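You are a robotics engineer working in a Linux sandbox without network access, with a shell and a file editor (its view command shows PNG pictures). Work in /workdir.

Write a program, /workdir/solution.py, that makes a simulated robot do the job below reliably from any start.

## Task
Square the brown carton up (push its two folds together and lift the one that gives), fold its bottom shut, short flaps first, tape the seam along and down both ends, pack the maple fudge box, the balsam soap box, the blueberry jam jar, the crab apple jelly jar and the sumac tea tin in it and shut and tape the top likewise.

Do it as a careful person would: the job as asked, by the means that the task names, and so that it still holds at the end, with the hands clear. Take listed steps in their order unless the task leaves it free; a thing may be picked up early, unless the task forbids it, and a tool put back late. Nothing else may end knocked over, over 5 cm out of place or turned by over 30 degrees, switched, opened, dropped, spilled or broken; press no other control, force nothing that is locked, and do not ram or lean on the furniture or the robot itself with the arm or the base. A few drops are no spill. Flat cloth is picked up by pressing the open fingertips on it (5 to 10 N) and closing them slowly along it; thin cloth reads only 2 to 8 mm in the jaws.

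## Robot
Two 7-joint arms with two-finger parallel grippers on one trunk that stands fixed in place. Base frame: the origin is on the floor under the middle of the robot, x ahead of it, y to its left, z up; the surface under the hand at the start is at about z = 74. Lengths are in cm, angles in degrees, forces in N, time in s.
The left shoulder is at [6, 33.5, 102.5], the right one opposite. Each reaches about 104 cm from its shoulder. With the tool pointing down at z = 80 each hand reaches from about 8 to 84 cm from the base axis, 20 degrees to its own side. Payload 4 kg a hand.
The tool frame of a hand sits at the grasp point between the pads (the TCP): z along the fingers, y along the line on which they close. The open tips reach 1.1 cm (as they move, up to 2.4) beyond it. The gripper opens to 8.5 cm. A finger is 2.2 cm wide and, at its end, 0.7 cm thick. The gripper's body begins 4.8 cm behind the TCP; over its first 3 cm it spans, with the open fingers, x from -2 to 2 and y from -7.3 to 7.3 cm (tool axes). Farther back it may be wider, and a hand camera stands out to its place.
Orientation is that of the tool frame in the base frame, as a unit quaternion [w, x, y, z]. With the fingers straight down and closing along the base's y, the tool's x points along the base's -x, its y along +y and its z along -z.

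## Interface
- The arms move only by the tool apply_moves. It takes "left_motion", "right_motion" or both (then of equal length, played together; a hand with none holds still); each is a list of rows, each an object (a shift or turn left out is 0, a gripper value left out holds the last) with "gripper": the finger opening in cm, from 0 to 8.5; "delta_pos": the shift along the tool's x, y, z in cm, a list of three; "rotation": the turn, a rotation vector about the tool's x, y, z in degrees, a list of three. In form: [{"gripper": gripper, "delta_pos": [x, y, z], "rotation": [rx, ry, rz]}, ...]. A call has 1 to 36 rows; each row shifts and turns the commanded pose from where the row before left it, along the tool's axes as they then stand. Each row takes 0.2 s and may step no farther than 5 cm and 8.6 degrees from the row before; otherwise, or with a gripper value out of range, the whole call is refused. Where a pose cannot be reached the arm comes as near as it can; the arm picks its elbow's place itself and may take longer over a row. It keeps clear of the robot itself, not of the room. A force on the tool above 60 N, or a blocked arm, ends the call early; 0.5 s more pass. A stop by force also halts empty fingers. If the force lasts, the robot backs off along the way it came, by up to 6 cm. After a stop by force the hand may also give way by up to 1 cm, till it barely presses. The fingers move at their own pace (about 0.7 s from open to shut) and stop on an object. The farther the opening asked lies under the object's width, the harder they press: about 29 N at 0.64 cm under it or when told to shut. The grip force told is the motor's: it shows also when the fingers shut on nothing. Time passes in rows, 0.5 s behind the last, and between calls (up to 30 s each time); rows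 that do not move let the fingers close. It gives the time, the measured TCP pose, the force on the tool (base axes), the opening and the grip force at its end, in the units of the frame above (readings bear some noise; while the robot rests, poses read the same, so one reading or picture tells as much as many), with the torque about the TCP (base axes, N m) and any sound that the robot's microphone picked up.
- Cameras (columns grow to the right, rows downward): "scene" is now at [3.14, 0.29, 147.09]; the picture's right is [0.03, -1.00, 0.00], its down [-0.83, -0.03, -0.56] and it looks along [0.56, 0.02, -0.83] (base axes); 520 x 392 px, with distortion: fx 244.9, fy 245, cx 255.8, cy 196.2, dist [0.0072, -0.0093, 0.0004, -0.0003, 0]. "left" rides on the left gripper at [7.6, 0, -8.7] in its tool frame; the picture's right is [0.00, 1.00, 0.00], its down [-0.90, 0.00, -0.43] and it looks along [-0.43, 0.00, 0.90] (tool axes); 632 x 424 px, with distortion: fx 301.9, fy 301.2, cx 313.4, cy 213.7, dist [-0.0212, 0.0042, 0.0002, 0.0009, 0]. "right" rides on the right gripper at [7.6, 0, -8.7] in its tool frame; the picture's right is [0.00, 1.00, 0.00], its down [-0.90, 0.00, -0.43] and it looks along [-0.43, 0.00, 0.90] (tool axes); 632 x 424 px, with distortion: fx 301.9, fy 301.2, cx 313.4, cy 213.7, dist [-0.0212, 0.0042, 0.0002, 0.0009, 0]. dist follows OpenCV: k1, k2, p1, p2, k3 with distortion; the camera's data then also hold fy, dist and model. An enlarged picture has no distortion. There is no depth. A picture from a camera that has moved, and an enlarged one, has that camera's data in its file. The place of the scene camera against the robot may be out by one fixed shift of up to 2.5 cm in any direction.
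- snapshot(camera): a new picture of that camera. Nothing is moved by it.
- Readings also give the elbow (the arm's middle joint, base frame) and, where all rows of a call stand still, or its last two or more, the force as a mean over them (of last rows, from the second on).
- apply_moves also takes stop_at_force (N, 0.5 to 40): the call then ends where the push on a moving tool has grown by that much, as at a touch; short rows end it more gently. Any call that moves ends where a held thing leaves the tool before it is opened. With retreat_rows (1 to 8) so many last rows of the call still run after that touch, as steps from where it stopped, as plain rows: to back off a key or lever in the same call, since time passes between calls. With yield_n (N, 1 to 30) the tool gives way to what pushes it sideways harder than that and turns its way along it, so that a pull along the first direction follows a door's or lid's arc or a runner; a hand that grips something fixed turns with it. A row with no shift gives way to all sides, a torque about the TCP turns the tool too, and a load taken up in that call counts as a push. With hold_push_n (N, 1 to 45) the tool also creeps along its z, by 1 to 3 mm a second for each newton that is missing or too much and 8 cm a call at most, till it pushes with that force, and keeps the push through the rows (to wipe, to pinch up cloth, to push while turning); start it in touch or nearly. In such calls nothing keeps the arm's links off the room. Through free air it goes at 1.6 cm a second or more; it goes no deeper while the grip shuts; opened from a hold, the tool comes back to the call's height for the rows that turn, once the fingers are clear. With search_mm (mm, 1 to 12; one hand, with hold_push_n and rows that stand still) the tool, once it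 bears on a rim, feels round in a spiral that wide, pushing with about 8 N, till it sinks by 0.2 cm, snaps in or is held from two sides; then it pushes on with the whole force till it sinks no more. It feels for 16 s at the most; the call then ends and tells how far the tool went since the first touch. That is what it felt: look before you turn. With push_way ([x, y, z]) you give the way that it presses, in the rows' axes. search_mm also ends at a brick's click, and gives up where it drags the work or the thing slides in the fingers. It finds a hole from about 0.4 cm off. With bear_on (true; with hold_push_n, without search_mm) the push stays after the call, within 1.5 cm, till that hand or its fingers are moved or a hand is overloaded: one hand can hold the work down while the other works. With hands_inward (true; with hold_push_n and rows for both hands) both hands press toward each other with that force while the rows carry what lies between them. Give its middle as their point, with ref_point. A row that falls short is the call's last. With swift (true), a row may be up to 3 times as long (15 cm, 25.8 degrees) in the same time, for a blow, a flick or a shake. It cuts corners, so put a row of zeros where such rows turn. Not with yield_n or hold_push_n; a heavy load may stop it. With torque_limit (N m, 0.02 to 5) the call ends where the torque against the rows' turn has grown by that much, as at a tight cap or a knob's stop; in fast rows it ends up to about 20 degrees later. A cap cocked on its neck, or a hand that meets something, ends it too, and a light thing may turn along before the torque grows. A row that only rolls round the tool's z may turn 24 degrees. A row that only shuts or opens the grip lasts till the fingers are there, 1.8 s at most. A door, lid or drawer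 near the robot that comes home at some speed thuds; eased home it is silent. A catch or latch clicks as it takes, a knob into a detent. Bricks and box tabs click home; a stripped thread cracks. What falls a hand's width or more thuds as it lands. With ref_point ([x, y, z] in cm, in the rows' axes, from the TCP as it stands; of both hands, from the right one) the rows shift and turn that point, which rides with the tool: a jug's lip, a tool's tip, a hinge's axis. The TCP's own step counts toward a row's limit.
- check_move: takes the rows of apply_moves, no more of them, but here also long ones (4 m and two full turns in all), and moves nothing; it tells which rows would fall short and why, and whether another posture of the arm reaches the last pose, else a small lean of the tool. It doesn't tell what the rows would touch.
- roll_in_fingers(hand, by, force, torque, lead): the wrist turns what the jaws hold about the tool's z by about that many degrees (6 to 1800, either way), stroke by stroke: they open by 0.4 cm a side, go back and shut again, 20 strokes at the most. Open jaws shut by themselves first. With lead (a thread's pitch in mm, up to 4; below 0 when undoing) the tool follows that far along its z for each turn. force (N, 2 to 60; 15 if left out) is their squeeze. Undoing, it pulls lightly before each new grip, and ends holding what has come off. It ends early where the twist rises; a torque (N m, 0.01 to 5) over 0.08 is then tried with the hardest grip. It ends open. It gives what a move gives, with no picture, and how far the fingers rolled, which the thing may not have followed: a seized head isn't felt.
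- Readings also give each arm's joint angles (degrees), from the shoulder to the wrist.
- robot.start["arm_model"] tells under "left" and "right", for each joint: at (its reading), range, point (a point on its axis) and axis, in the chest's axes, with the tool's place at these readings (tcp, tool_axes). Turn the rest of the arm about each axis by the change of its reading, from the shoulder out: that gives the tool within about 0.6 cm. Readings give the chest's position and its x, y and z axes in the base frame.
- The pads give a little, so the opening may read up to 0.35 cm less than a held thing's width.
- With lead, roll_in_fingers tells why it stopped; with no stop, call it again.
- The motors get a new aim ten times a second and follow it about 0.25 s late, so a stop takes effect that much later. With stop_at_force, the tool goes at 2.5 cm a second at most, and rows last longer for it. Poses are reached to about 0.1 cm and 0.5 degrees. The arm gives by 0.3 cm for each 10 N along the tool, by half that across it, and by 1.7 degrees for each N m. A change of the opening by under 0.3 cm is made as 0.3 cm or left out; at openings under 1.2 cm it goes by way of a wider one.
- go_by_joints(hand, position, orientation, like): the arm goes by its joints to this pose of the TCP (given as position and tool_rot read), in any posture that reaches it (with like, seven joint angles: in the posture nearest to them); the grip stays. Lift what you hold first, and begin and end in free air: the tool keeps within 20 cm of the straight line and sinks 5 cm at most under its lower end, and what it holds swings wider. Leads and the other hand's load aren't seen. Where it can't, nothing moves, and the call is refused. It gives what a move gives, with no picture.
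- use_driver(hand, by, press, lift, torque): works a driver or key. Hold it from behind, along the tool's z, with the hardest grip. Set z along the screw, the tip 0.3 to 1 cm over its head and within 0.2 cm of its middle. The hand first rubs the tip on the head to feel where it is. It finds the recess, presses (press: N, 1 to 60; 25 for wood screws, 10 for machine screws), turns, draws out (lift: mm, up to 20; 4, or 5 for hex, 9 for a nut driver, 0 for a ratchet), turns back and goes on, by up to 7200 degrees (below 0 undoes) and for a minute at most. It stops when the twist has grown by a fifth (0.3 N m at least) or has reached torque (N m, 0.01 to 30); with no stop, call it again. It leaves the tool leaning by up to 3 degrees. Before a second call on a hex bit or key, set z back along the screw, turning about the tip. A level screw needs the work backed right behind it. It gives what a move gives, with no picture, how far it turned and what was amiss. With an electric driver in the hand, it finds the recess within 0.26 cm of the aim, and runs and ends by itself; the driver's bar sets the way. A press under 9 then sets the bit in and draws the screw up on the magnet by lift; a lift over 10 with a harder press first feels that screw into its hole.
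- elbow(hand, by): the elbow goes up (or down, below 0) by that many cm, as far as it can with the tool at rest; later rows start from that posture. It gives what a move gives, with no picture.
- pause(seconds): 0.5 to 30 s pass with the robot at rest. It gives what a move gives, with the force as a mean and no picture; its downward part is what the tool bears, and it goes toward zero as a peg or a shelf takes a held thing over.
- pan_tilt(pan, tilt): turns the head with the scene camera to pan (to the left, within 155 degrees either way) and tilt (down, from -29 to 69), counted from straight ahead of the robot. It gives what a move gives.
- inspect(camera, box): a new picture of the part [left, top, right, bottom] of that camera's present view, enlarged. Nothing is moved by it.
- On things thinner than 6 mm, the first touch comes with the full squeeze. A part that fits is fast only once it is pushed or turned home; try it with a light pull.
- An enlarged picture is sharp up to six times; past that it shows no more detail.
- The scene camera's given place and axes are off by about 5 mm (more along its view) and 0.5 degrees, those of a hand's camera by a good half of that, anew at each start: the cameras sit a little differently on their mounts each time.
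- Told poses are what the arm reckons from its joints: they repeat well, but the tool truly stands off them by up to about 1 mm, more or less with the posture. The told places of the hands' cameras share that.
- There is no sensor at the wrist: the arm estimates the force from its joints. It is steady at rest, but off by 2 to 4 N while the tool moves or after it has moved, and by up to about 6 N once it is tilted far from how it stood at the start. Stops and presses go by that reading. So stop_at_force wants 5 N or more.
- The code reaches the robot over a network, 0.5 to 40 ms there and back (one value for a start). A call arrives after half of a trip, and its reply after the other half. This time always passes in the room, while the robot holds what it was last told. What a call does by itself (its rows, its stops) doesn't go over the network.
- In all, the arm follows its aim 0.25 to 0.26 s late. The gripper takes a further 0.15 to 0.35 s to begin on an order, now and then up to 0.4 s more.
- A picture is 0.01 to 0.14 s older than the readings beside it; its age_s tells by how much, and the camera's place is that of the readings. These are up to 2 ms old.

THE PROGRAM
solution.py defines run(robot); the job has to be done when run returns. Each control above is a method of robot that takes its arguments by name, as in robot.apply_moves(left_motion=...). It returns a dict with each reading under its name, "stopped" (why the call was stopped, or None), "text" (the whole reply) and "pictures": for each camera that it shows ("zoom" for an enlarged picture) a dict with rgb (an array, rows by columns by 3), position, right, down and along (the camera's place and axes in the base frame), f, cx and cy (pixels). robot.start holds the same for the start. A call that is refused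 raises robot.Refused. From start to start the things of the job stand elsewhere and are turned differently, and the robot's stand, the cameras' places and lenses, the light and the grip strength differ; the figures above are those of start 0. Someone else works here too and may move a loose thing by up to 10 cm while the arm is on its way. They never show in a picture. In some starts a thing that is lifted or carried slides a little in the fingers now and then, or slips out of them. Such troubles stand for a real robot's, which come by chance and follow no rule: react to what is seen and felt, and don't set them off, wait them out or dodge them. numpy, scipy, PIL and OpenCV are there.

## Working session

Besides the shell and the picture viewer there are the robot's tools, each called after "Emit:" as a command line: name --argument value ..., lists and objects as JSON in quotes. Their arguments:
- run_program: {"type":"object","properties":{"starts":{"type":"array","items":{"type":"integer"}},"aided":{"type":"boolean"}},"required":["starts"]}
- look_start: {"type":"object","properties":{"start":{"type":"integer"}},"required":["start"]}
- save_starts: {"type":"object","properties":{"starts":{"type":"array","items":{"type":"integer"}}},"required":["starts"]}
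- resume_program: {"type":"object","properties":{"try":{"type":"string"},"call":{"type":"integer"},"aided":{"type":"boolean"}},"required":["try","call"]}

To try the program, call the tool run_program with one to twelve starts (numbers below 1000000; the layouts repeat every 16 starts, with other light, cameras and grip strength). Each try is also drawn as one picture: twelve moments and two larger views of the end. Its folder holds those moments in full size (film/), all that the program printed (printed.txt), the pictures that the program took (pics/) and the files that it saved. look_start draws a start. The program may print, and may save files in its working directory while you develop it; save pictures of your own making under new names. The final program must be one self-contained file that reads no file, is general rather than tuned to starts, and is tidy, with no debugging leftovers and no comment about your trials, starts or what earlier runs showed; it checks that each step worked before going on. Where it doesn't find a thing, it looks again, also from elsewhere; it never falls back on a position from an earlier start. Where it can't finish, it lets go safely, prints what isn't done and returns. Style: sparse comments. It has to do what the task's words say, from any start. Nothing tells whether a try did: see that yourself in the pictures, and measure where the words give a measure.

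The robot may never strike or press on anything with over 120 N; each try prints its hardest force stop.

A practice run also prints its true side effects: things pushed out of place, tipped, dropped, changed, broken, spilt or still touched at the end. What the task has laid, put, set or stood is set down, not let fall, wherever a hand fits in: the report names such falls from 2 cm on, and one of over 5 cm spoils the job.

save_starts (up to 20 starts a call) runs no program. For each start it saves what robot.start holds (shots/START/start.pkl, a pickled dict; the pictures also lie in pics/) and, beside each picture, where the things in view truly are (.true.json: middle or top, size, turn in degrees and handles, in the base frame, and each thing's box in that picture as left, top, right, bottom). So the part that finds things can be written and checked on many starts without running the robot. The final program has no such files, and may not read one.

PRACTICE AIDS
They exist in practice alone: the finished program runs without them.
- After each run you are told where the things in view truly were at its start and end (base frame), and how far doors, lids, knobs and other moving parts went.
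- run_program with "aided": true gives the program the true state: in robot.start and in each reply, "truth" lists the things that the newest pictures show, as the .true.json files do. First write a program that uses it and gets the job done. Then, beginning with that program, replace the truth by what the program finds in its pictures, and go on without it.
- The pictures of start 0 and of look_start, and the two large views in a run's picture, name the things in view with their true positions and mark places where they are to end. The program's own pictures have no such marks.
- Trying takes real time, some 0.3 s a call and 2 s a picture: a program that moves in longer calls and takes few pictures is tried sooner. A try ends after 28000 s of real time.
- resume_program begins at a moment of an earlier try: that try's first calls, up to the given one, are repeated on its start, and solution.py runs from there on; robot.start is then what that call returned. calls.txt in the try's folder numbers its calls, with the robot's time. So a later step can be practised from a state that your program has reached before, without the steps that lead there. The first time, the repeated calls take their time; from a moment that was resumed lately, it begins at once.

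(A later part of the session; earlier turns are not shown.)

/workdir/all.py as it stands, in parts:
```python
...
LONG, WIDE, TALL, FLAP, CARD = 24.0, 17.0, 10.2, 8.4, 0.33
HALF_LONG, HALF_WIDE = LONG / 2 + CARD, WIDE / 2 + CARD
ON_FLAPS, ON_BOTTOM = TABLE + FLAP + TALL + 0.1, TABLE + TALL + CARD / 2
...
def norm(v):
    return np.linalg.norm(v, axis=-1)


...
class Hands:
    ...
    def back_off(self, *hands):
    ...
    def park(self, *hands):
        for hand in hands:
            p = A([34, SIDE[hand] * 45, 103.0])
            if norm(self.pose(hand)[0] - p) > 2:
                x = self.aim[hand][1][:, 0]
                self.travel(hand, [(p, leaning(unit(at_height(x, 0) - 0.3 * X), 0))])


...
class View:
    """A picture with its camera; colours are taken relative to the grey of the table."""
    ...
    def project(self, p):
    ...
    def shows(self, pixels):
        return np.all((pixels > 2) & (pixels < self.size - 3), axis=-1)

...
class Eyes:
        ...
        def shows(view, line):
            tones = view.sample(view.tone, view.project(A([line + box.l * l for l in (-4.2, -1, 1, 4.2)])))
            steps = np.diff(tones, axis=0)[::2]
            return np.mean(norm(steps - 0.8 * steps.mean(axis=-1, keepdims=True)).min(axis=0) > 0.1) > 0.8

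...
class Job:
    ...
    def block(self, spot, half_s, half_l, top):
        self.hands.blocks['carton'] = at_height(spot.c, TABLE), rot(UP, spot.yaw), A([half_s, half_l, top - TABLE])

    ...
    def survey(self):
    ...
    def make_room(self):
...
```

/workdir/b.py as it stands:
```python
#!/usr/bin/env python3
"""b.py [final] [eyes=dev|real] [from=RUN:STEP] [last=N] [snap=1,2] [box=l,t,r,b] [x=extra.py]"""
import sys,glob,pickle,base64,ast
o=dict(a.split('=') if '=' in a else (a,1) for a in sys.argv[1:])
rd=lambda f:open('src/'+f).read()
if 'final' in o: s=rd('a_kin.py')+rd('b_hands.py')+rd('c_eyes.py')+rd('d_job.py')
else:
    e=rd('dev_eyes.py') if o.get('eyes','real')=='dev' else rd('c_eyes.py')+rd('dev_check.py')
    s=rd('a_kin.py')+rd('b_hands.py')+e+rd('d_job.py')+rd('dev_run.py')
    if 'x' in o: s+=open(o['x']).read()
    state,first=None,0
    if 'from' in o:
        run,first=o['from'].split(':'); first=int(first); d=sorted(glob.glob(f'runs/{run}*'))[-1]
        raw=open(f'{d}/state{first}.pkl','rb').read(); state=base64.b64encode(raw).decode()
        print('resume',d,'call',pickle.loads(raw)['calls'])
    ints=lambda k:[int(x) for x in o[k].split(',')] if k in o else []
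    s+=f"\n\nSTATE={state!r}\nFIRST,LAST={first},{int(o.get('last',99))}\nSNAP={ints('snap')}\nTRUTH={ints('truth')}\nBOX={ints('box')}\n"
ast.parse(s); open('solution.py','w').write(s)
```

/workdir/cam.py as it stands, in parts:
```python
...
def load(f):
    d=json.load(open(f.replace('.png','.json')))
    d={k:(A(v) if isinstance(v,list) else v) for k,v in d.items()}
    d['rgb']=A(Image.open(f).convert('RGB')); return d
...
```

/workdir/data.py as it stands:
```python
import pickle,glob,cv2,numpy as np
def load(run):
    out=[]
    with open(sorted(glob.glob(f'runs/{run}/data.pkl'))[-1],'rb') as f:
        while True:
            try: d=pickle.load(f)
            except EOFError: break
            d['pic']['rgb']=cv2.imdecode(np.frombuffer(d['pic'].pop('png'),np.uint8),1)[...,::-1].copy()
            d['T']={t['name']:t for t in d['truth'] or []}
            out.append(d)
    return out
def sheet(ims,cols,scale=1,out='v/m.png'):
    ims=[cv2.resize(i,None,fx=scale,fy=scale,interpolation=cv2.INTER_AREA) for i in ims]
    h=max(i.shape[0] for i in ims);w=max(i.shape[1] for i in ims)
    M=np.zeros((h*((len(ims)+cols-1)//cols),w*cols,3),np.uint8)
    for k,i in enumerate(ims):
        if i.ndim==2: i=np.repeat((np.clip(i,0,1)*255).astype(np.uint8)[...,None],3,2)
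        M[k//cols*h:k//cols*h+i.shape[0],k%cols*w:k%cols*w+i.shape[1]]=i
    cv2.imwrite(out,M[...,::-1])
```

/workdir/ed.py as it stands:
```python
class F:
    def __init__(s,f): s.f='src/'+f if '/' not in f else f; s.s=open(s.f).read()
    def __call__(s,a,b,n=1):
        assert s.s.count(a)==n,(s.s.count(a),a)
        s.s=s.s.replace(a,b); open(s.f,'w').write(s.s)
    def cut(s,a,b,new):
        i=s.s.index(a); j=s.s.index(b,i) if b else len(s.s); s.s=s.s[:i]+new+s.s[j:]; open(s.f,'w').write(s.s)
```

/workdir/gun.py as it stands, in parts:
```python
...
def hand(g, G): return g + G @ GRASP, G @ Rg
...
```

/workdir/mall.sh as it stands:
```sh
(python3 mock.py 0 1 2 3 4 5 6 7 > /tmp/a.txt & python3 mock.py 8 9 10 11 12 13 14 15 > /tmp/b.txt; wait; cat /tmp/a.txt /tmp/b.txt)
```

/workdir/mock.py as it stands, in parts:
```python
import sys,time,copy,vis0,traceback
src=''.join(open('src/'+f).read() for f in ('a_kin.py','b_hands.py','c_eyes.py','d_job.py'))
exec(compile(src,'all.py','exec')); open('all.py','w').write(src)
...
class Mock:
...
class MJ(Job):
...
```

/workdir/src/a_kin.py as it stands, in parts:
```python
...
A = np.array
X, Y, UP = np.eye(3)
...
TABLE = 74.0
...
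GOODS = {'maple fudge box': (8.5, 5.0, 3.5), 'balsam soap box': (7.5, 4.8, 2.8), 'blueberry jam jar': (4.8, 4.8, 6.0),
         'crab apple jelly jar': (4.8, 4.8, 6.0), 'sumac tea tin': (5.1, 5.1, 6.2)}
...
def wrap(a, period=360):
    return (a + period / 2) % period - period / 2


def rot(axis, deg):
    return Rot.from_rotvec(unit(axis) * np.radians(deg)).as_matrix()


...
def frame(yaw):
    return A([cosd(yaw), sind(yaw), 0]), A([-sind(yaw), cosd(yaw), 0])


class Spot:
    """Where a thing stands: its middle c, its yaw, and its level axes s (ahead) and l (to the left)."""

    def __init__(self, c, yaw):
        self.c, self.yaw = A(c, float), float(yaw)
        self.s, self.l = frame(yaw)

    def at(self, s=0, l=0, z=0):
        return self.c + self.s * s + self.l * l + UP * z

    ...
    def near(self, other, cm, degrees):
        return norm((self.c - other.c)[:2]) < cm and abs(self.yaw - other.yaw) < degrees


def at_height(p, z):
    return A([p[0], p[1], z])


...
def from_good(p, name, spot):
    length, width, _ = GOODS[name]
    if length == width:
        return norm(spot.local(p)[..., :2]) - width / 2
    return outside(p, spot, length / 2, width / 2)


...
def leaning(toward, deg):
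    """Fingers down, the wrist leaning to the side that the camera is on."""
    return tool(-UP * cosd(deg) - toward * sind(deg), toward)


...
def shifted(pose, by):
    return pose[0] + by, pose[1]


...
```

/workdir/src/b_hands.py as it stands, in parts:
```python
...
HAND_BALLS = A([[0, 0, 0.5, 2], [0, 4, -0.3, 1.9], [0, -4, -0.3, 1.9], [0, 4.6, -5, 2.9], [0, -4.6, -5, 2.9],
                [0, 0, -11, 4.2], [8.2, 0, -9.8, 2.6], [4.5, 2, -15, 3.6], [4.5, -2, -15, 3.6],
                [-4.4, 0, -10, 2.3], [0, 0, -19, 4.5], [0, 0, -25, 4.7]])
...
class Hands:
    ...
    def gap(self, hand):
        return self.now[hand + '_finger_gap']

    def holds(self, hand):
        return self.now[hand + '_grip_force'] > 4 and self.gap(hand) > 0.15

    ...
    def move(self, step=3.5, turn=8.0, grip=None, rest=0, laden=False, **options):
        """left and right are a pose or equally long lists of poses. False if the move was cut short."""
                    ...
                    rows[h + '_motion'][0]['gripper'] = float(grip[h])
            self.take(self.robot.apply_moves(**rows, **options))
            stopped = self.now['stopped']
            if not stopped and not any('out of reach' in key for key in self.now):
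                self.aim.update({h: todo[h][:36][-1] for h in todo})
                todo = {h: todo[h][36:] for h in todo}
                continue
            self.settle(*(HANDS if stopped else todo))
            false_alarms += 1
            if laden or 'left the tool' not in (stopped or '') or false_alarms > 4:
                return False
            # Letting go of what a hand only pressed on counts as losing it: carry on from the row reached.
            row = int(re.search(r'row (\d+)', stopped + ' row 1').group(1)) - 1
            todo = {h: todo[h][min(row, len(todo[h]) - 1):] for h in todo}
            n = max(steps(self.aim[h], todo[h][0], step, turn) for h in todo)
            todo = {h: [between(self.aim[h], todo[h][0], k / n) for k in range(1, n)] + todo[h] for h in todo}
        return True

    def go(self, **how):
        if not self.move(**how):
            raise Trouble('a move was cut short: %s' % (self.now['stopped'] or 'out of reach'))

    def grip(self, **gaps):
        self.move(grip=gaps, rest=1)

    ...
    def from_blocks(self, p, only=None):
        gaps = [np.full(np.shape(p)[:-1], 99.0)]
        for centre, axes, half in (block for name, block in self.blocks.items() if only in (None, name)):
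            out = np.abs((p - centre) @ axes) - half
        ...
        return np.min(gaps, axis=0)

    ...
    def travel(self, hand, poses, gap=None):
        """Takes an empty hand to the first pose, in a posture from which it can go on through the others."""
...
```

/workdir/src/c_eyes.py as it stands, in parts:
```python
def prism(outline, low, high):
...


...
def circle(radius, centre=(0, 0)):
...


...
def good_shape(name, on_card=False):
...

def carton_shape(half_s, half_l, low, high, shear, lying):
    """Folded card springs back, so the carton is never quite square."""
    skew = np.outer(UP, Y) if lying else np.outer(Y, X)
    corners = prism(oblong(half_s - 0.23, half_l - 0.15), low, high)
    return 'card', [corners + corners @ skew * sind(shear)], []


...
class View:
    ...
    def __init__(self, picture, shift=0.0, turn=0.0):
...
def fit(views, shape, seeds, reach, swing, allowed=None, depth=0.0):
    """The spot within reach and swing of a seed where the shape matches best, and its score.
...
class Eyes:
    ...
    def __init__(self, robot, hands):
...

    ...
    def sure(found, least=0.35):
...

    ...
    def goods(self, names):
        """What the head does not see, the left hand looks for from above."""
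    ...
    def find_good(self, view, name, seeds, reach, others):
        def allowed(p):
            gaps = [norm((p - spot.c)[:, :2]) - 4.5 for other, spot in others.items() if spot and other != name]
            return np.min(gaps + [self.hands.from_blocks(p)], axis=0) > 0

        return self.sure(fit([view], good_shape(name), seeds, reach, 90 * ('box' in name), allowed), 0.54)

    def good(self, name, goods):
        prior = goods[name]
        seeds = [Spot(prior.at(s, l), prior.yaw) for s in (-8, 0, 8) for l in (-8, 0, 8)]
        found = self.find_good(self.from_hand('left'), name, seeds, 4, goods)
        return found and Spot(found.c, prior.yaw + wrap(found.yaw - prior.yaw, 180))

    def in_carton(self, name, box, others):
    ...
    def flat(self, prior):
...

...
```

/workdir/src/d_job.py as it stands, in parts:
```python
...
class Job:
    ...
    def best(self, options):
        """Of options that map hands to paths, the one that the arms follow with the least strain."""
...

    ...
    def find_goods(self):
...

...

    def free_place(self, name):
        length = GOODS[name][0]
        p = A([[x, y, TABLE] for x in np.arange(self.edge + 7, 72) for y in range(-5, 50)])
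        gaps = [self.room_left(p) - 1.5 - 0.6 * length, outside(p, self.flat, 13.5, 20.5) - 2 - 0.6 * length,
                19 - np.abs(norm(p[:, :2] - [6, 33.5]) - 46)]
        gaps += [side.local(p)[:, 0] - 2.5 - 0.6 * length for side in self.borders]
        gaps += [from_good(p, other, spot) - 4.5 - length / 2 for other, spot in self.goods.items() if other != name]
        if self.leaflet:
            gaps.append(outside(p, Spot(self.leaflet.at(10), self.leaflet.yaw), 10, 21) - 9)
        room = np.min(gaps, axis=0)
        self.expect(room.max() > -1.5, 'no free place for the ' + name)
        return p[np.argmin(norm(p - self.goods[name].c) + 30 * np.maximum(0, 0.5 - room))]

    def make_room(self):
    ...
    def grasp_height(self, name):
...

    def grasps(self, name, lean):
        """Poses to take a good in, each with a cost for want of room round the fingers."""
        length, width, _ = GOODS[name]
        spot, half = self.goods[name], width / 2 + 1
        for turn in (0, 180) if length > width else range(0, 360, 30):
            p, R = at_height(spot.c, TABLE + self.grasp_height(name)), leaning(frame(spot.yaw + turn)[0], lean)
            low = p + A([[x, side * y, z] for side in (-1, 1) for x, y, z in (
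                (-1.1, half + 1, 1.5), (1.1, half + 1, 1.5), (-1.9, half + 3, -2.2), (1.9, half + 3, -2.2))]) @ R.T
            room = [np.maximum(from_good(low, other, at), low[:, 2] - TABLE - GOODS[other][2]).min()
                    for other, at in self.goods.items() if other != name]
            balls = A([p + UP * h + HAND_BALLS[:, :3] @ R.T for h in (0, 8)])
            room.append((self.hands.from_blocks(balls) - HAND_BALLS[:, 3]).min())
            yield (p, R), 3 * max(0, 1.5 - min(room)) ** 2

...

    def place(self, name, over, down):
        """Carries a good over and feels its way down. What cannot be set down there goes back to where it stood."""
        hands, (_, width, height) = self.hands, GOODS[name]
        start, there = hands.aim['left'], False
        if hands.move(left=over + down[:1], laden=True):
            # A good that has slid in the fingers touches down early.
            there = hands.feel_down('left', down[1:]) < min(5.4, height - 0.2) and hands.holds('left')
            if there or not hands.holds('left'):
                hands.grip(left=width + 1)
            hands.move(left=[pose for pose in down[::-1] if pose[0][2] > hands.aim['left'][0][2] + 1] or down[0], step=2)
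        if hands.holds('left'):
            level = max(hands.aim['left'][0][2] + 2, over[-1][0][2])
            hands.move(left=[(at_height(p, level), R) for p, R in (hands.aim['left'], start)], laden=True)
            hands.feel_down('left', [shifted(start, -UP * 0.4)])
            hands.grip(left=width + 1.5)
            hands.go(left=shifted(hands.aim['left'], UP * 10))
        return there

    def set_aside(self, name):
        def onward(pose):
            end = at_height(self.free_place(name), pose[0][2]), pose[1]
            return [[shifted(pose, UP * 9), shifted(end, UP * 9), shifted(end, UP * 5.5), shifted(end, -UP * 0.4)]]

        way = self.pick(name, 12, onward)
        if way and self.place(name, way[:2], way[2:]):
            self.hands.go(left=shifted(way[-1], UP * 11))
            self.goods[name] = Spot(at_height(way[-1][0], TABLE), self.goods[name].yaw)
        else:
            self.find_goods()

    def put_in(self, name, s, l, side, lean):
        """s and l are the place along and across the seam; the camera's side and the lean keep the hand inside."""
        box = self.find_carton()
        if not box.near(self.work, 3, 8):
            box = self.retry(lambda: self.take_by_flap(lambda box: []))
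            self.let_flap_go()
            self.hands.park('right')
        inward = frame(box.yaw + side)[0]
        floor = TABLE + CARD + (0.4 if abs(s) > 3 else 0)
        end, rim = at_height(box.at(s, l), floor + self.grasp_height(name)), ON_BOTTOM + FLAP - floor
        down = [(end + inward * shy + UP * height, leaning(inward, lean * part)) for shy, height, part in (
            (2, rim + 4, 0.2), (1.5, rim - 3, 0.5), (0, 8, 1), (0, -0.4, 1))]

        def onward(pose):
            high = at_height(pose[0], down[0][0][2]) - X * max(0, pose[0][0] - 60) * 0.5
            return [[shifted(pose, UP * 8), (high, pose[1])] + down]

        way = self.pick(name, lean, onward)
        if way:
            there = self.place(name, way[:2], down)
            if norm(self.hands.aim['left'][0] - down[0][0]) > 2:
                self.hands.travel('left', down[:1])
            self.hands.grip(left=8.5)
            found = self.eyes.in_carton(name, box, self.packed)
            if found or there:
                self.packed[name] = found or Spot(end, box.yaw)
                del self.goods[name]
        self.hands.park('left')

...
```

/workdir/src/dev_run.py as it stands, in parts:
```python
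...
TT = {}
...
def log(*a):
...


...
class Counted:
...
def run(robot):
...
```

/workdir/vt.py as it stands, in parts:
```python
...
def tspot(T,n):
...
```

```bash
cd /workdir && cp -r src src_058 && python3 - <<'E'
from ed import F
k=F('a_kin.py')
k('''    def __init__(self, c, yaw):
        self.c, self.yaw = A(c, float), float(yaw)
''','''    def __init__(self, c, yaw, lying=False):
        self.c, self.yaw, self.lying = A(c, float), float(yaw), lying
''')
h=F('b_hands.py')
h('''            false_alarms += 1
            if laden or 'left the tool' not in (stopped or '') or false_alarms > 4:
                return False
''','''            false_alarms += 1
            if 'left the tool' not in (stopped or '') or false_alarms > 4 \\
                    or laden and any(h + ' hand' in stopped for h in todo):
                return False
''')
e=F('c_eyes.py')
e('''def carton_shape(''','''def lying_shape(name):
    """A round good on its side, with its lid toward s."""
    _, width, height = GOODS[name]
    lid, body = ((corners - UP * height / 2) @ rot(Y, -90) + UP * width / 2 for corners in (
        prism(circle(width / 2 - 0.3), height - 1.2, height), prism(circle(width / 2), 0, height - 1.2)))
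    tint = good_shape(name)[0]
    return (tint, [lid], [body]) if 'jar' in name else (tint, [body], [lid])


def carton_shape(''')
e('''        return self.sure(fit([view], good_shape(name), seeds, reach, 90 * ('box' in name), allowed), 0.54)
''','''        found = fit([view], good_shape(name), seeds, reach, 90 * ('box' in name), allowed)
        if 'box' not in name and found[1] < 0.75:
            spot, score = fit([view], lying_shape(name), seeds, reach, 180, allowed)
            if score > found[1] + 0.05:
                found = Spot(spot.c, spot.yaw, True), score
        return self.sure(found, 0.54)
''')
e('''        return found and Spot(found.c, prior.yaw + wrap(found.yaw - prior.yaw, 180))
''','''        period = 360 if prior.lying or found and found.lying else 180
        return found and Spot(found.c, prior.yaw + wrap(found.yaw - prior.yaw, period), found.lying)
''')
j=F('d_job.py')
j.cut('    def grasps(self, name, lean):','    def place(self',
'''    def crowding(self, name, pose):
        """A cost for want of room round the open hand."""
        (p, R), half = pose, GOODS[name][1] / 2
        fingers = [[x, side * (half + y), z, 0] for side in (-1, 1)
                   for x, y, z in ((-1.1, 2, 1.5), (1.1, 2, 1.5), (-1.9, 4, -2.2), (1.9, 4, -2.2))]
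        balls = np.vstack([fingers, HAND_BALLS[5:]])
        low = p + balls[:, :3] @ R.T
        room = [(np.maximum(from_good(low, other, spot), low[:, 2] - TABLE - GOODS[other][2]) - balls[:, 3]).min()
                for other, spot in self.goods.items() if other != name]
        balls = A([p + UP * h + HAND_BALLS[:, :3] @ R.T for h in (0, 8)])
        room.append((self.hands.from_blocks(balls) - HAND_BALLS[:, 3]).min())
        return 3 * max(0, 1.5 - min(room)) ** 2

    def grasps(self, name, lean, onward):
        """Ways to look at a good from above, to take it and to carry it onward."""
        spot = self.goods[name]
        poses = [(at_height(spot.c, TABLE + self.grasp_height(name)), leaning(frame(spot.yaw + turn)[0], lean))
                 for turn in range(0, 360, 180 if 'box' in name else 30)]
        for pose in sorted(poses, key=lambda pose: self.crowding(name, pose) + 0.1 * pose[1][0, 0])[:6]:
            yield {'left': [shifted(pose, UP * 17), pose, shifted(pose, UP * 9)] + onward(pose),
                   'cost': self.crowding(name, pose)}

    def standing_up(self, name):
        """The same for a round good on its side: taken from its lid's end, it is turned up about the closing line."""
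        spot, place = self.goods[name], self.free_place(name)
        for lean in (35, 25):
            pose = spot.at(0.3, 0, GOODS[name][1] / 2 + 0.4), leaning(spot.s, lean)
            look = pose[0] + UP * 17, leaning(spot.s, 15)
            for turn in range(0, 360, 45):
                end = place + UP * self.grasp_height(name), leaning(frame(spot.yaw + turn)[0], lean - 90)
                yield {'left': [look, pose, shifted(pose, UP * 9)] + self.down_to(end),
                       'cost': self.crowding(name, pose) + self.crowding(name, end) + (35 - lean) / 10}

    def down_to(self, pose):
        return [shifted(pose, UP * height) for height in (9, 5.5, -0.4)]

    def pick(self, name, lean, onward):
        """Takes a good and gives its way onward, or None after a miss. One that has fallen over is stood up first."""
        hands, width = self.hands, GOODS[name][1]
        for _ in range(6):
            spot = self.goods[name]
            path = self.best(list(self.standing_up(name) if spot.lying else self.grasps(name, lean, onward)))['left']
            hands.travel('left', path, gap=8.5)
            found = self.eyes.good(name, self.goods)
            if not found:
                break
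            self.goods[name] = found
            if found.lying != spot.lying or not found.near(spot, 3, 15):
                continue
            pose = path[1][0] + found.c - spot.c, rot(UP, found.yaw - spot.yaw) @ path[1][1]
            hands.go(left=shifted(pose, UP * 8), grip={'left': width + 2})
            if hands.move(left=pose, step=1.5, stop_at_force=12):
                hands.grip(left=width - 0.5)
            if not hands.holds('left') or abs(hands.gap('left') - width) > 0.5:
                hands.grip(left=width + 2)
                hands.go(left=shifted(hands.aim['left'], UP * 10))
                break
            way = [shifted(pose, UP * 9)] + path[3:]
            if not spot.lying:
                return way
            if not self.put_down(name, way):
                break
        return None

''')
j.cut('    def set_aside(self, name):','    def put_in(self',
'''    def put_down(self, name, way):
        there = self.place(name, way[:2], way[2:])
        if there:
            self.hands.go(left=shifted(way[-1], UP * 11))
            self.goods[name] = Spot(at_height(way[-1][0], TABLE), self.goods[name].yaw)
        return there

    def set_aside(self, name):
        way = self.pick(name, 12, lambda pose: self.down_to((at_height(self.free_place(name), pose[0][2]), pose[1])))
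        if not (way and self.put_down(name, way)):
            self.find_goods()

''')
j('''            return [[shifted(pose, UP * 8), (high, pose[1])] + down]
''','''            return [(high, pose[1])] + down
''')
E
sh mall.sh 2>&1 | tail -20 | cut -c1-200
```

```text
     taping the top {'low': 4.9} 
11 ok work [47.  -8.1] 22 calls 272 rows 1905 swings 53 T~750 cpu 14 crab[38, 16]>[34, 18] flat+1.7
     folding the first short flap {'room': 4.6} ('left', 4, [36.0, -7.0, 80.0], [0.3, -0.8, -0.5], ['go'])
     taping the bottom {'post': 2.9} 
     packing {'room': 3.1} ('left', 4, [30.0, 29.0, 77.0], [-0.0, -0.2, -1.0], ['put_in', 'pick', 'grip'])
     taping the top {'post': 2.9, 'low': 4.9} 
12 ok work [41.5 -2.9] 31 calls 272 rows 1933 swings 41 T~709 cpu 15 crab[49, 12]>[56, 19] mapl[41, 22]>[68, 28]
     taping the bottom {'post': 1.4} 
     taping the top {'post': 1.4, 'low': 4.9} 
13 ok work [47.  -8.1] 22 calls 281 rows 2044 swings 46 T~756 cpu 14 bals[47, 1]>[59, 18] suma[38, 4]>[43, 26] mapl[45, 15]>[55, 30]
     taping the bottom {'post': 2.9} 
     taping the top {'post': 2.9, 'low': 4.9} 
14 ok work [43.5 -4.8] 28 calls 255 rows 1822 swings 49 T~708 cpu 13
     folding the first short flap {'room': 3.5} ('left', 4, [34.0, -9.0, 80.0], [0.3, -0.8, -0.5], ['go'])
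     taping the bottom {'post': 1.8} 
     packing {'room': 2.2} ('left', 4, [28.0, 32.0, 77.0], [0.0, 0.4, -0.9], ['put_in', 'pick', 'grip'])
     taping the top {'post': 1.8, 'low': 4.9, 'leaf': 1.5} 
15 ok work [47.  -8.1] 22 calls 258 rows 1894 swings 48 T~720 cpu 14 flat+0.6
     taping the bottom {'post': 2.9} 
     taping the top {'post': 2.9, 'low': 4.9} 
```

```bash
cd /workdir && sh mall.sh 2>&1 | grep -cE "^[0-9]+ ok"; cat > t_lie.py <<'E'
import sys; sys.argv=sys.argv[:1]
from mock import *
rng=np.random.default_rng(1)
import collections
bad=0;n=0
for k in (1,3,7,12):
    r=Mock(k); j=r.job=MJ(r); j.moved=[]
    j.survey(); j.make_room()
    j.block(Spot(at_height(j.work.c,ON_BOTTOM),j.work.yaw),HALF_LONG,HALF_WIDE,ON_BOTTOM+FLAP)
    name='sumac tea tin'; home=j.goods[name].c
    for a in range(0,360,45):
        j.goods[name]=Spot(home+[*rng.uniform(-4,4,2),0],a,True); r.stage='%d %d'%(k,a); c=j.goods[name].c; t=time.time()
        j.hands.park('left'); n+=1
        try:
            opts=list(j.standing_up(name)); b=j.best(opts)
            way=j.pick(name,12,lambda pose:[pose])
            L=r.log[r.stage]
            print(k,a,c[:2].round(),'cost %.1f'%b['cost'],'strain %.1f'%-L['-strain'],'room %.0f'%L['room'],'low %.1f'%L['low'],'post %.0f'%L['post'],j.goods[name].lying,j.goods[name].c[:2].round(),'cpu %.1f'%(time.time()-t))
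            j.hands.grip(left=8.5); j.hands.go(left=shifted(j.hands.aim['left'],UP*10))
        except Trouble as e: print(k,a,c[:2].round(),'TROUBLE',e); bad+=1
print(bad,n)
E
python3 t_lie.py 2>&1 | cut -c1-170
```

```text
16
       left pose 2/6 [65.4 15.6 77. ] z[-0.57 -0.   -0.82] x[ 0.82  0.   -0.57] alone:0
       left pose 2/6 [65.4 15.6 77. ] z[-0.57 -0.   -0.82] x[ 0.82  0.   -0.57] alone:0
       left pose 2/6 [65.4 15.6 77. ] z[-0.57 -0.   -0.82] x[ 0.82  0.   -0.57] alone:0
       left pose 2/6 [65.4 15.6 77. ] z[-0.57 -0.   -0.82] x[ 0.82  0.   -0.57] alone:0
       left pose 2/6 [65.4 15.6 77. ] z[-0.57 -0.   -0.82] x[ 0.82  0.   -0.57] alone:0
       left pose 2/6 [65.4 15.6 77. ] z[-0.57 -0.   -0.82] x[ 0.82  0.   -0.57] alone:0
1 0 [65. 16.] TROUBLE the work is out of reach
1 45 [62. 16.] cost 21.2 strain 0.8 room 14 low 2.8 post 15 False [65. 12.] cpu 2.4
1 90 [63. 11.] cost 13.1 strain 1.6 room 21 low 0.9 post 15 False [65. 12.] cpu 2.4
1 135 [68. 11.] cost 12.9 strain 1.0 room 23 low 0.9 post 15 False [66. 12.] cpu 2.6
1 180 [65.  8.] cost 53.6 strain 1.6 room 22 low 0.9 post 15 False [65. 12.] cpu 2.8
1 225 [67. 12.] cost 4.2 strain 0.8 room 18 low 0.9 post 15 False [67. 13.] cpu 2.6
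1 270 [64. 14.] cost 1.6 strain 1.6 room 14 low 2.8 post 15 False [65. 12.] cpu 2.5
       left pose 2/6 [63.6 11.4 77. ] z[-0.41  0.41 -0.82] x[ 0.58 -0.58 -0.57] alone:0
       left pose 2/6 [63.6 11.4 77. ] z[-0.41  0.41 -0.82] x[ 0.58 -0.58 -0.57] alone:0
       left pose 2/6 [63.6 11.4 77. ] z[-0.41  0.41 -0.82] x[ 0.58 -0.58 -0.57] alone:0
       left pose 2/6 [63.6 11.4 77. ] z[-0.41  0.41 -0.82] x[ 0.58 -0.58 -0.57] alone:0
       left pose 2/6 [63.6 11.4 77. ] z[-0.41  0.41 -0.82] x[ 0.58 -0.58 -0.57] alone:0
       left pose 2/6 [63.6 11.4 77. ] z[-0.41  0.41 -0.82] x[ 0.58 -0.58 -0.57] alone:0
1 315 [63. 12.] TROUBLE the work is out of reach
3 0 [31. 16.] cost 1.7 strain 0.6 room 28 low 2.8 post 14 False [33. 14.] cpu 2.6
   SHORT 3 45 left [32.9 14.1 86.4] [-0.61 -0.54 -0.58] [  17.   48.   22.  105.  -44.   87. -175.]
   SHORT 3 45 left [32.9 14.1 88.4] [-0.61 -0.54 -0.58] [  20.   46.   27.  105.  -45.   91. -175.]
3 45 [32. 15.] cost 1.9 strain 7.0 room 2 low 3.4 post 15 True [32. 15.] cpu 2.3
3 90 [36. 15.] cost 1.0 strain 6.0 room 12 low 0.9 post 7 False [36. 15.] cpu 3.0
       left pose 2/6 [34.  20.8 77. ] z[ 0.41 -0.41 -0.82] x[-0.58  0.58 -0.57] alone:0
       left pose 2/6 [34.  20.8 77. ] z[ 0.41 -0.41 -0.82] x[-0.58  0.58 -0.57] alone:0
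       left pose 2/6 [34.  20.8 77. ] z[ 0.41 -0.41 -0.82] x[-0.58  0.58 -0.57] alone:0
       left pose 2/6 [34.  20.8 77. ] z[ 0.41 -0.41 -0.82] x[-0.58  0.58 -0.57] alone:0
       left pose 2/6 [34.  20.8 77. ] z[ 0.41 -0.41 -0.82] x[-0.58  0.58 -0.57] alone:0
       left pose 2/6 [34.  20.8 77. ] z[ 0.41 -0.41 -0.82] x[-0.58  0.58 -0.57] alone:0
3 135 [34. 21.] TROUBLE the work is out of reach
3 180 [38. 18.] cost 10.0 strain 11.7 room 0 low 0.9 post 7 False [37. 17.] cpu 2.3
3 225 [35. 15.] cost 0.0 strain 5.4 room 11 low 2.8 post 7 False [35. 15.] cpu 2.9
3 270 [32. 20.] cost 15.3 strain 1.1 room 18 low 2.8 post 15 False [34. 17.] cpu 2.9
3 315 [34. 14.] cost 1.7 strain 1.3 room 9 low 0.9 post 15 False [34. 14.] cpu 2.8
7 0 [40. 28.] cost 3.1 strain 0.1 room 20 low 0.9 post 17 False [39. 26.] cpu 2.5
7 45 [40. 29.] cost 3.2 strain 0.2 room 16 low 0.9 post 17 False [39. 26.] cpu 2.7
7 90 [35. 26.] cost 21.5 strain 2.0 room 10 low 2.8 post 12 False [39. 26.] cpu 2.8
7 135 [39. 22.] cost 15.2 strain 10.3 room 0 low 0.9 post 12 False [39. 26.] cpu 2.0
       left pose 2/6 [39.8 28.8 77. ] z[ 0.57 -0.   -0.82] x[-0.82  0.   -0.57] alone:0
       left pose 2/6 [39.8 28.8 77. ] z[ 0.57 -0.   -0.82] x[-0.82  0.   -0.57] alone:0
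       left pose 2/6 [39.8 28.8 77. ] z[ 0.57 -0.   -0.82] x[-0.82  0.   -0.57] alone:0
       left pose 2/6 [39.8 28.8 77. ] z[ 0.57 -0.   -0.82] x[-0.82  0.   -0.57] alone:0
       left pose 2/6 [39.8 28.8 77. ] z[ 0.57 -0.   -0.82] x[-0.82  0.   -0.57] alone:0
       left pose 2/6 [39.8 28.8 77. ] z[ 0.57 -0.   -0.82] x[-0.82  0.   -0.57] alone:0
7 180 [40. 29.] TROUBLE the work is out of reach
7 225 [40. 24.] cost 3.9 strain 0.6 room 12 low 0.9 post 16 False [39. 26.] cpu 2.6
7 270 [42. 26.] cost 7.5 strain 1.1 room 23 low 0.9 post 16 False [39. 26.] cpu 2.7
7 315 [39. 28.] cost 3.2 strain 0.2 room 19 low 0.9 post 17 False [39. 26.] cpu 2.6
12 0 [28. 23.] cost 0.0 strain 1.9 room 5 low 2.8 post 13 False [30. 21.] cpu 2.7
12 45 [33. 23.] cost 10.9 strain 3.1 room 10 low 0.9 post 13 False [32. 23.] cpu 2.9
12 90 [29. 23.] cost 0.0 strain 8.8 room 1 low 2.8 post 10 False [30. 21.] cpu 2.3
       left pose 2/6 [28.4 17.6 77. ] z[ 0.41 -0.41 -0.82] x[-0.58  0.58 -0.57] alone:0
       left pose 2/6 [28.4 17.6 77. ] z[ 0.41 -0.41 -0.82] x[-0.58  0.58 -0.57] alone:0
       left pose 2/6 [28.4 17.6 77. ] z[ 0.41 -0.41 -0.82] x[-0.58  0.58 -0.57] alone:0
       left pose 2/6 [28.4 17.6 77. ] z[ 0.41 -0.41 -0.82] x[-0.58  0.58 -0.57] alone:0
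       left pose 2/6 [28.4 17.6 77. ] z[ 0.41 -0.41 -0.82] x[-0.58  0.58 -0.57] alone:0
       left pose 2/6 [28.4 17.6 77. ] z[ 0.41 -0.41 -0.82] x[-0.58  0.58 -0.57] alone:0
12 135 [29. 17.] TROUBLE the work is out of reach
       left pose 2/6 [33.6 23.6 77. ] z[ 0.57 -0.   -0.82] x[-0.82  0.   -0.57] alone:0
       left pose 2/6 [33.6 23.6 77. ] z[ 0.57 -0.   -0.82] x[-0.82  0.   -0.57] alone:0
       left pose 2/6 [33.6 23.6 77. ] z[ 0.57 -0.   -0.82] x[-0.82  0.   -0.57] alone:0
       left pose 2/6 [33.6 23.6 77. ] z[ 0.57 -0.   -0.82] x[-0.82  0.   -0.57] alone:0
       left pose 2/6 [33.6 23.6 77. ] z[ 0.57 -0.   -0.82] x[-0.82  0.   -0.57] alone:0
       left pose 2/6 [33.6 23.6 77. ] z[ 0.57 -0.   -0.82] x[-0.82  0.   -0.57] alone:0
12 180 [34. 24.] TROUBLE the work is out of reach
12 225 [34. 20.] cost 0.0 strain 1.7 room 11 low 2.8 post 13 False [34. 20.] cpu 2.7
12 270 [29. 17.] cost 4.3 strain 1.2 room 12 low 0.9 post 15 False [30. 18.] cpu 2.8
12 315 [32. 22.] cost 0.4 strain 0.5 room 13 low 2.8 post 12 False [32. 22.] cpu 2.8
6 32
```

```bash
cd /workdir && cat > t_lie2.py <<'E'
from vt import *
import glob,sys
from multiprocessing import Pool
def one(run):
    out=[]; seen=set()
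    for d in load(run[5:]):
        hand=d['cam']=='left' and d['kind']=='good'
        if not (hand or d['cam']=='zoom' and d['kind'] in ('goods','goodszone')): continue
        v=View(d['pic'])
        for n in list(GOODS)[2:]:
            if n not in d['T']: continue
            t=d['T'][n]; s=tspot(d['T'],n)
            if t['centre'][2]>78 or hand and norm((s.c-v.position)[:2])>13: continue
            key=(n,hand,tuple(np.round(t['centre'])))
            if key in seen and t['tilt']<5: continue
            if hand and not v.shows(v.project(s.c+UP*6)): continue
            if not hand and (s.c[1]<-12 or any(m.startswith('brown carton inside') and abs(d['T'][m]['centre'][2]-74.8)<.3 and norm((A(d['T'][m]['centre'])-s.c)[:2])<12 for m in d['T'])): continue
            seen.add(key)
            others={m:tspot(d['T'],m) for m in GOODS if m in d['T'] and m!=n}
            al=lambda p:np.min([norm((p-o.c)[:,:2])-4.5 for o in others.values()]+[np.ones(len(p))],axis=0)>0
            u,su=fit([v],good_shape(n),[s],4,0,al); l,sl=fit([v],lying_shape(n),[s],4,180,al)
            out.append((run[5:],d['call'],n[:5],hand,t['tilt'],round(float(su),2),round(float(sl),2),round(float(norm(u.c-s.c)),1),round(float(norm(l.c-s.c)),1),round(l.yaw),t['yaw']))
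    return out
if __name__=='__main__':
    R=sum(Pool(4).map(one,sorted(sum((glob.glob('runs/'+a) for a in sys.argv[1:]),[]))),[])
    for r in R:
        if r[4]>5 or r[6]>r[5]-0.03: print(r)
    for hand in (0,1):
        for n in ('blueb','crab ','sumac'):
            x=A([r[5:7] for r in R if r[3]==hand and r[2]==n and r[4]<5]); print(hand,n,len(x),'upright',np.percentile(x[:,0],[0,10,50]).round(2),'lying',np.percentile(x[:,1],[50,90,100]).round(2),'diff',np.percentile(x[:,1]-x[:,0],[50,90,100]).round(2))
E
nproc; time python3 t_lie2.py '05[578]_start*' '044_start*' 2>&1 | tail -40
```

```text
2
multiprocessing.pool.RemoteTraceback: 
"""
Traceback (most recent call last):
  File "/workdir/t_lie2.py", line 17, in one
    if not hand and (s.c[1]<-12 or any(m.startswith('brown carton inside') and abs(d['T'][m]['centre'][2]-74.8)<.3 and norm((A(d['T'][m]['centre'])-s.c)[:2])<12 for m in d['T'])): continue
                                   ~~~^^^^^^^^^^^^^^^^^^^^^^^^^^^^^^^^^^^^^^^^^^^^^^^^^^^^^^^^^^^^^^^^^^^^^^^^^^^^^^^^^^^^^^^^^^^^^^^^^^^^^^^^^^^^^^^^^^^^^^^^^^^^^^^^^^^^^^^^^^^
  File "/workdir/t_lie2.py", line 17, in <genexpr>
    if not hand and (s.c[1]<-12 or any(m.startswith('brown carton inside') and abs(d['T'][m]['centre'][2]-74.8)<.3 and norm((A(d['T'][m]['centre'])-s.c)[:2])<12 for m in d['T'])): continue
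                                                                                   ~~~~~~~~~^^^^^^^^^^
KeyError: 'centre'
"""

The above exception was the direct cause of the following exception:

Traceback (most recent call last):
  File "/workdir/t_lie2.py", line 25, in <module>
    R=sum(Pool(4).map(one,sorted(sum((glob.glob('runs/'+a) for a in sys.argv[1:]),[]))),[])
          ~~~~~~~~~~~^^^^^^^^^^^^^^^^^^^^^^^^^^^^^^^^^^^^^^^^^^^^^^^^^^^^^^^^^^^^^^^^^^
KeyError: 'centre'
real	0m2.663s
user	0m4.449s
sys	0m0.429s
```

```bash
cd /workdir && python3 - <<'E'
from ed import F
j=F('d_job.py')
j('    def free_place(self, name):\n','    def free_places(self, name):\n        """Where a good can stand out of the way, the nearest places first."""\n')
j('''        return p[np.argmin(norm(p - self.goods[name].c) + 30 * np.maximum(0, 0.5 - room))]
''','''        order = np.argsort(norm(p - self.goods[name].c) + 30 * np.maximum(0, 0.5 - room))
        return p[order][room[order] > min(room.max(), 0) - 1]
''')
j('self.down_to((at_height(self.free_place(name), pose[0][2]), pose[1])))','self.down_to((self.free_places(name)[0] + UP * self.grasp_height(name), pose[1])))')
j.cut('        spot, place = self.goods[name], self.free_place(name)','    def down_to','''        spot, places = self.goods[name], self.free_places(name)[::15][:15] + UP * self.grasp_height(name)

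        def awkward(end):
            stretch = norm(end[0] - end[1][:, 2] * 31 - self.hands.arm['left'].point[1])
            return self.crowding(name, end) + ((stretch - 52) / 15) ** 2 + norm(end[0] - spot.c) / 30

        for lean in (35, 22, 6):
            pose = spot.at(0.3, 0, GOODS[name][1] / 2 + 0.4), leaning(spot.s, lean)
            ends = [(p, leaning(frame(yaw)[0], max(lean - 90, -68))) for p in places for yaw in range(0, 360, 30)]
            for end in sorted(ends, key=awkward)[:10:2]:
                yield {'left': [(pose[0] + UP * 17, leaning(spot.s, 6)), pose, shifted(pose, UP * 9)] + self.down_to(end),
                       'cost': self.crowding(name, pose) + awkward(end) - lean / 20}

''')
E
sed -i "s/m.startswith('brown carton inside') and abs(d\['T'\]\[m\]\['centre'\]\[2\]-74.8)<.3 and norm((A(d\['T'\]\[m\]\['centre'\])-s.c)\[:2\])<12/m.startswith('brown carton inside') and 'top' in d['T'][m] and abs(d['T'][m]['top'][2]-74.8)<.3 and norm((A(d['T'][m]['top'])-s.c)[:2])<12/; s/Pool(4)/Pool(2)/" t_lie2.py
sed -i "s/print(k,a,c\[:2\].round(),'cost/print(k,a,c[:2].round(),'lean %.0f'%np.degrees(np.arccos(-b['left'][1][1][2,2])),'cost/" t_lie.py
python3 t_lie.py 2>&1 | grep -v "pose 2/6" | cut -c1-170;  time python3 t_lie2.py '05[578]_start*' '044_start*' 2>&1 | tail -40
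```

```text
1 0 [65. 16.] lean 6 cost 4.2 strain 0.8 room 23 low 0.4 post 15 False [68. 28.] cpu 2.0
1 45 [62. 16.] lean 6 cost 14.2 strain 1.9 room 22 low 0.4 post 15 False [71. 31.] cpu 2.7
1 90 [63. 11.] lean 6 cost 0.3 strain 0.8 room 23 low 0.4 post 15 False [71. 26.] cpu 2.8
1 135 [68. 11.] lean 6 cost 0.3 strain 2.0 room 18 low 0.4 post 15 False [69. 29.] cpu 2.9
1 180 [65.  8.] lean 6 cost 2.8 strain 0.4 room 23 low 0.4 post 15 False [69. 29.] cpu 2.9
1 225 [67. 12.] lean 6 cost 0.4 strain 0.4 room 23 low 0.4 post 15 False [68. 31.] cpu 2.6
1 270 [64. 14.] lean 35 cost -1.2 strain 1.6 room 18 low 2.8 post 15 False [70. 29.] cpu 2.4
1 315 [63. 12.] lean 6 cost 0.4 strain 0.9 room 23 low 0.4 post 15 False [63. 31.] cpu 2.2
3 0 [31. 16.] lean 22 cost -0.4 strain 0.5 room 17 low 0.4 post 14 False [46. 31.] cpu 2.9
3 45 [32. 15.] lean 35 cost 0.4 strain 0.1 room 22 low 2.8 post 15 False [46. 31.] cpu 3.1
3 90 [36. 15.] lean 22 cost -0.4 strain 2.1 room 12 low 0.4 post 14 False [47. 31.] cpu 3.3
3 135 [34. 21.] lean 6 cost 3.2 strain 1.0 room 8 low 0.4 post 14 False [45. 34.] cpu 2.3
3 180 [38. 18.] lean 6 cost 0.3 strain 0.1 room 16 low 0.4 post 13 False [45. 33.] cpu 2.6
3 225 [35. 15.] lean 35 cost -1.5 strain 2.0 room 9 low 2.8 post 12 False [33. 13.] cpu 2.9
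3 270 [32. 20.] lean 35 cost 10.6 strain 1.1 room 17 low 2.8 post 13 False [30. 11.] cpu 2.8
3 315 [34. 14.] lean 22 cost -0.7 strain 0.9 room 20 low 0.4 post 14 False [27. 10.] cpu 3.0
7 0 [40. 28.] lean 22 cost -0.8 strain 0.1 room 18 low 0.4 post 17 False [35. 36.] cpu 3.1
7 45 [40. 29.] lean 22 cost -0.8 strain 0.1 room 14 low 0.4 post 17 False [37. 37.] cpu 3.2
7 90 [35. 26.] lean 35 cost 19.9 strain 0.8 room 11 low 2.8 post 16 False [37. 39.] cpu 3.2
7 135 [39. 22.] lean 6 cost 8.5 strain 0.4 room 13 low 0.4 post 17 False [38. 37.] cpu 2.8
7 180 [40. 29.] lean 6 cost 0.1 strain 0.1 room 14 low 0.4 post 15 False [37. 37.] cpu 2.3
7 225 [40. 24.] lean 6 cost 0.2 strain 0.2 room 13 low 0.4 post 17 False [38. 37.] cpu 2.8
7 270 [42. 26.] lean 22 cost 3.7 strain 1.3 room 7 low 0.4 post 14 False [33. 38.] cpu 2.8
7 315 [39. 28.] lean 22 cost -0.7 strain 0.2 room 13 low 0.4 post 14 False [38. 37.] cpu 2.8
12 0 [28. 23.] lean 35 cost -1.4 strain 0.5 room 18 low 2.8 post 13 False [30. 17.] cpu 2.9
12 45 [33. 23.] lean 6 cost -0.1 strain 2.8 room 8 low 0.4 post 13 False [30. 21.] cpu 3.2
12 90 [29. 23.] lean 35 cost -1.6 strain 8.7 room 1 low 2.8 post 10 False [30. 21.] cpu 2.4
12 135 [29. 17.] lean 6 cost -0.1 strain 6.7 room 2 low 0.4 post 8 False [30. 18.] cpu 2.1
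12 180 [34. 24.] lean 6 cost -0.1 strain 1.9 room 5 low 0.4 post 12 False [32. 19.] cpu 2.2
12 225 [34. 20.] lean 22 cost -0.9 strain 1.5 room 9 low 0.4 post 13 False [34. 20.] cpu 2.7
12 270 [29. 17.] lean 6 cost -0.1 strain 0.7 room 13 low 0.4 post 15 False [30. 18.] cpu 2.8
12 315 [32. 22.] lean 35 cost -1.2 strain 1.0 room 11 low 2.8 post 12 False [32. 22.] cpu 3.0
0 32
('058_start77', 316, 'sumac', False, 89, 0.61, 0.72, 2.2, 1.8, 53, 142.0)
('058_start77', 320, 'sumac', True, 89, 0.37, 0.67, 1.2, 0.2, 52, 142.0)
('058_start77', 323, 'sumac', False, 89, 0.61, 0.72, 2.2, 1.8, 53, 142.0)
('058_start77', 327, 'sumac', True, 89, 0.33, 0.66, 1.4, 1.3, 232, 142.0)
('058_start77', 329, 'sumac', False, 89, 0.61, 0.72, 2.2, 1.8, 53, 142.0)
('058_start77', 333, 'sumac', True, 89, 0.38, 0.66, 1.9, 0.2, 52, 142.0)
('058_start77', 336, 'sumac', False, 89, 0.61, 0.72, 2.2, 1.8, 53, 142.0)
('058_start77', 340, 'sumac', True, 89, 0.33, 0.65, 1.7, 0.1, 52, 142.0)
('058_start77', 342, 'sumac', False, 89, 0.61, 0.73, 2.2, 1.8, 53, 142.0)
('058_start79', 25, 'sumac', False, 0, 0.64, 0.63, 1.5, 2.2, 16, -160.0)
0 blueb 34 upright [0.86 0.87 0.96] lying [0.62 0.68 0.72] diff [-0.33 -0.25 -0.23]
0 crab  33 upright [0.79 0.83 0.87] lying [0.65 0.74 0.75] diff [-0.22 -0.13 -0.11]
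0 sumac 36 upright [0.64 0.76 0.84] lying [0.68 0.74 0.75] diff [-0.14 -0.11 -0.01]
1 blueb 22 upright [0.75 0.82 0.88] lying [0.37 0.39 0.4 ] diff [-0.51 -0.42 -0.37]
1 crab  21 upright [0.43 0.66 0.82] lying [0.42 0.45 0.47] diff [-0.37 -0.34 -0.13]
1 sumac 24 upright [0.41 0.51 0.74] lying [0.38 0.43 0.43] diff [-0.34 -0.19 -0.13]
real	0m11.743s
user	0m21.288s
sys	0m0.860s
```

```bash
cd /workdir && python3 - <<'E'
from ed import F
j=F('d_job.py')
j('''        spot, places = self.goods[name], self.free_places(name)[::15][:15] + UP * self.grasp_height(name)
''','''        spot, (_, width, height) = self.goods[name], GOODS[name]
        places = self.free_places(name)[::15][:15] + UP * (height / 2 + 0.9)
''')
j('spot.at(0.3, 0, GOODS[name][1] / 2 + 0.4)','spot.at(0.9, 0, width / 2 + 0.4)')
e=F('c_eyes.py')
e('''            spot, score = fit([view], lying_shape(name), seeds, reach, 180, allowed)
''','''            spot, _ = fit([view], lying_shape(name), seeds, reach, 180, allowed)
            spot, score = fit([view], lying_shape(name), [spot, Spot(spot.c, spot.yaw + 180)], 3, 15, allowed)
''')
E
cat > t_lie3.py <<'E'
from vt import *
import sys
for run in sys.argv[1:]:
  for d in load(run):
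    if d['kind'] not in ('good','goods'): continue
    for n in list(GOODS)[2:]:
        t=d['T'].get(n)
        if not t or t['tilt']<60: continue
        v=View(d['pic']); s=tspot(d['T'],n)
        if d['cam']=='left' and (norm((s.c-v.position)[:2])>16 or not v.shows(v.project(s.c+UP*3))): continue
        u,su=fit([v],good_shape(n),[s],4,0); l,_=fit([v],lying_shape(n),[s],4,180)
        r=[fit([v],lying_shape(n),[Spot(l.c,l.yaw+a)],3,15) for a in (0,180)]
        r.sort(key=lambda f:-f[1])
        print(run,d['call'],d['cam'],n[:5],'up %.2f'%su,*['%.2f e%.1f y%d'%(sc,norm(f.c-s.c),wrap(f.yaw-t['yaw'])) for f,sc in r])
E
python3 t_lie3.py 058_start77
cat > x_lie.py <<'E'


def run(robot):
    robot = Counted(robot)
    job = Job(robot); hands, eyes = job.hands, job.eyes
    job.survey(); job.make_room()
    rng = np.random.default_rng(int(abs(job.flat.c[0]) * 100))
    tr = lambda n: (TT[n]['centre'], TT[n]['yaw'], TT[n]['tilt'])
    for name in list(GOODS)[2:] * 2:
        try:
            spot = job.goods[name]
            p = at_height(spot.c, TABLE + 3.2)
            opts = []
            for yaw in rng.uniform(0, 360, 10):
                u = frame(yaw)[0]
                for place in job.free_places(name)[::15][:6]:
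                    a, b = (p, leaning(u, 25)), (place + UP * 4.0, leaning(u, -35))
                    opts.append({'left': [(p + UP * 17, leaning(u, 12)), a, shifted(a, UP * 9), shifted(b, UP * 9), b], 'cost': job.crowding(name, a) + job.crowding(name, b) + rng.uniform(0, 3)})
            path = job.best(sorted(opts, key=lambda o: o['cost'])[:8])['left']
            hands.travel('left', path, gap=8.5)
            found = eyes.good(name, job.goods)
            if not found or not found.near(spot, 1.5, 999):
                log('LIE skip', name); job.find_goods(); continue
            hands.go(left=shifted(path[1], found.c - spot.c), step=2.5)
            hands.grip(left=GOODS[name][1] - 0.5)
            hands.move(left=path[2:], step=2.5, laden=True)
            hands.grip(left=7.5)
            hands.go(left=shifted(hands.aim['left'], UP * 10))
            job.find_goods()
            g = job.goods[name]
            log('LIE toppled', name[:5], tr(name), 'seen', g.c.round(1), round(g.yaw), g.lying)
            for _ in range(3):
                job.set_aside(name)
                job.find_goods()
                log('LIE after', name[:5], tr(name), job.goods[name].lying)
                if TT[name]['tilt'] < 5:
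                    break
        except Trouble as t:
            log('LIE trouble', name[:5], t)
            hands.back_off('left')
    print('done')
E
./b.py eyes=real x=x_lie.py
```

```text
058_start77 316 zoom sumac up 0.61 0.73 e1.9 y90 0.72 e1.8 y-88
058_start77 320 left sumac up 0.37 0.67 e0.2 y-89 0.66 e1.3 y89
058_start77 323 zoom sumac up 0.61 0.73 e1.9 y90 0.72 e1.8 y-88
058_start77 327 left sumac up 0.33 0.68 e0.2 y-90 0.66 e1.3 y89
058_start77 329 zoom sumac up 0.61 0.73 e1.9 y90 0.72 e1.8 y-89
058_start77 333 left sumac up 0.38 0.66 e0.2 y-90 0.64 e1.3 y89
058_start77 336 zoom sumac up 0.61 0.73 e1.9 y90 0.72 e1.8 y-88
058_start77 340 left sumac up 0.33 0.65 e0.1 y-89 0.65 e1.3 y90
058_start77 342 zoom sumac up 0.61 0.74 e1.9 y90 0.73 e1.8 y-89
```

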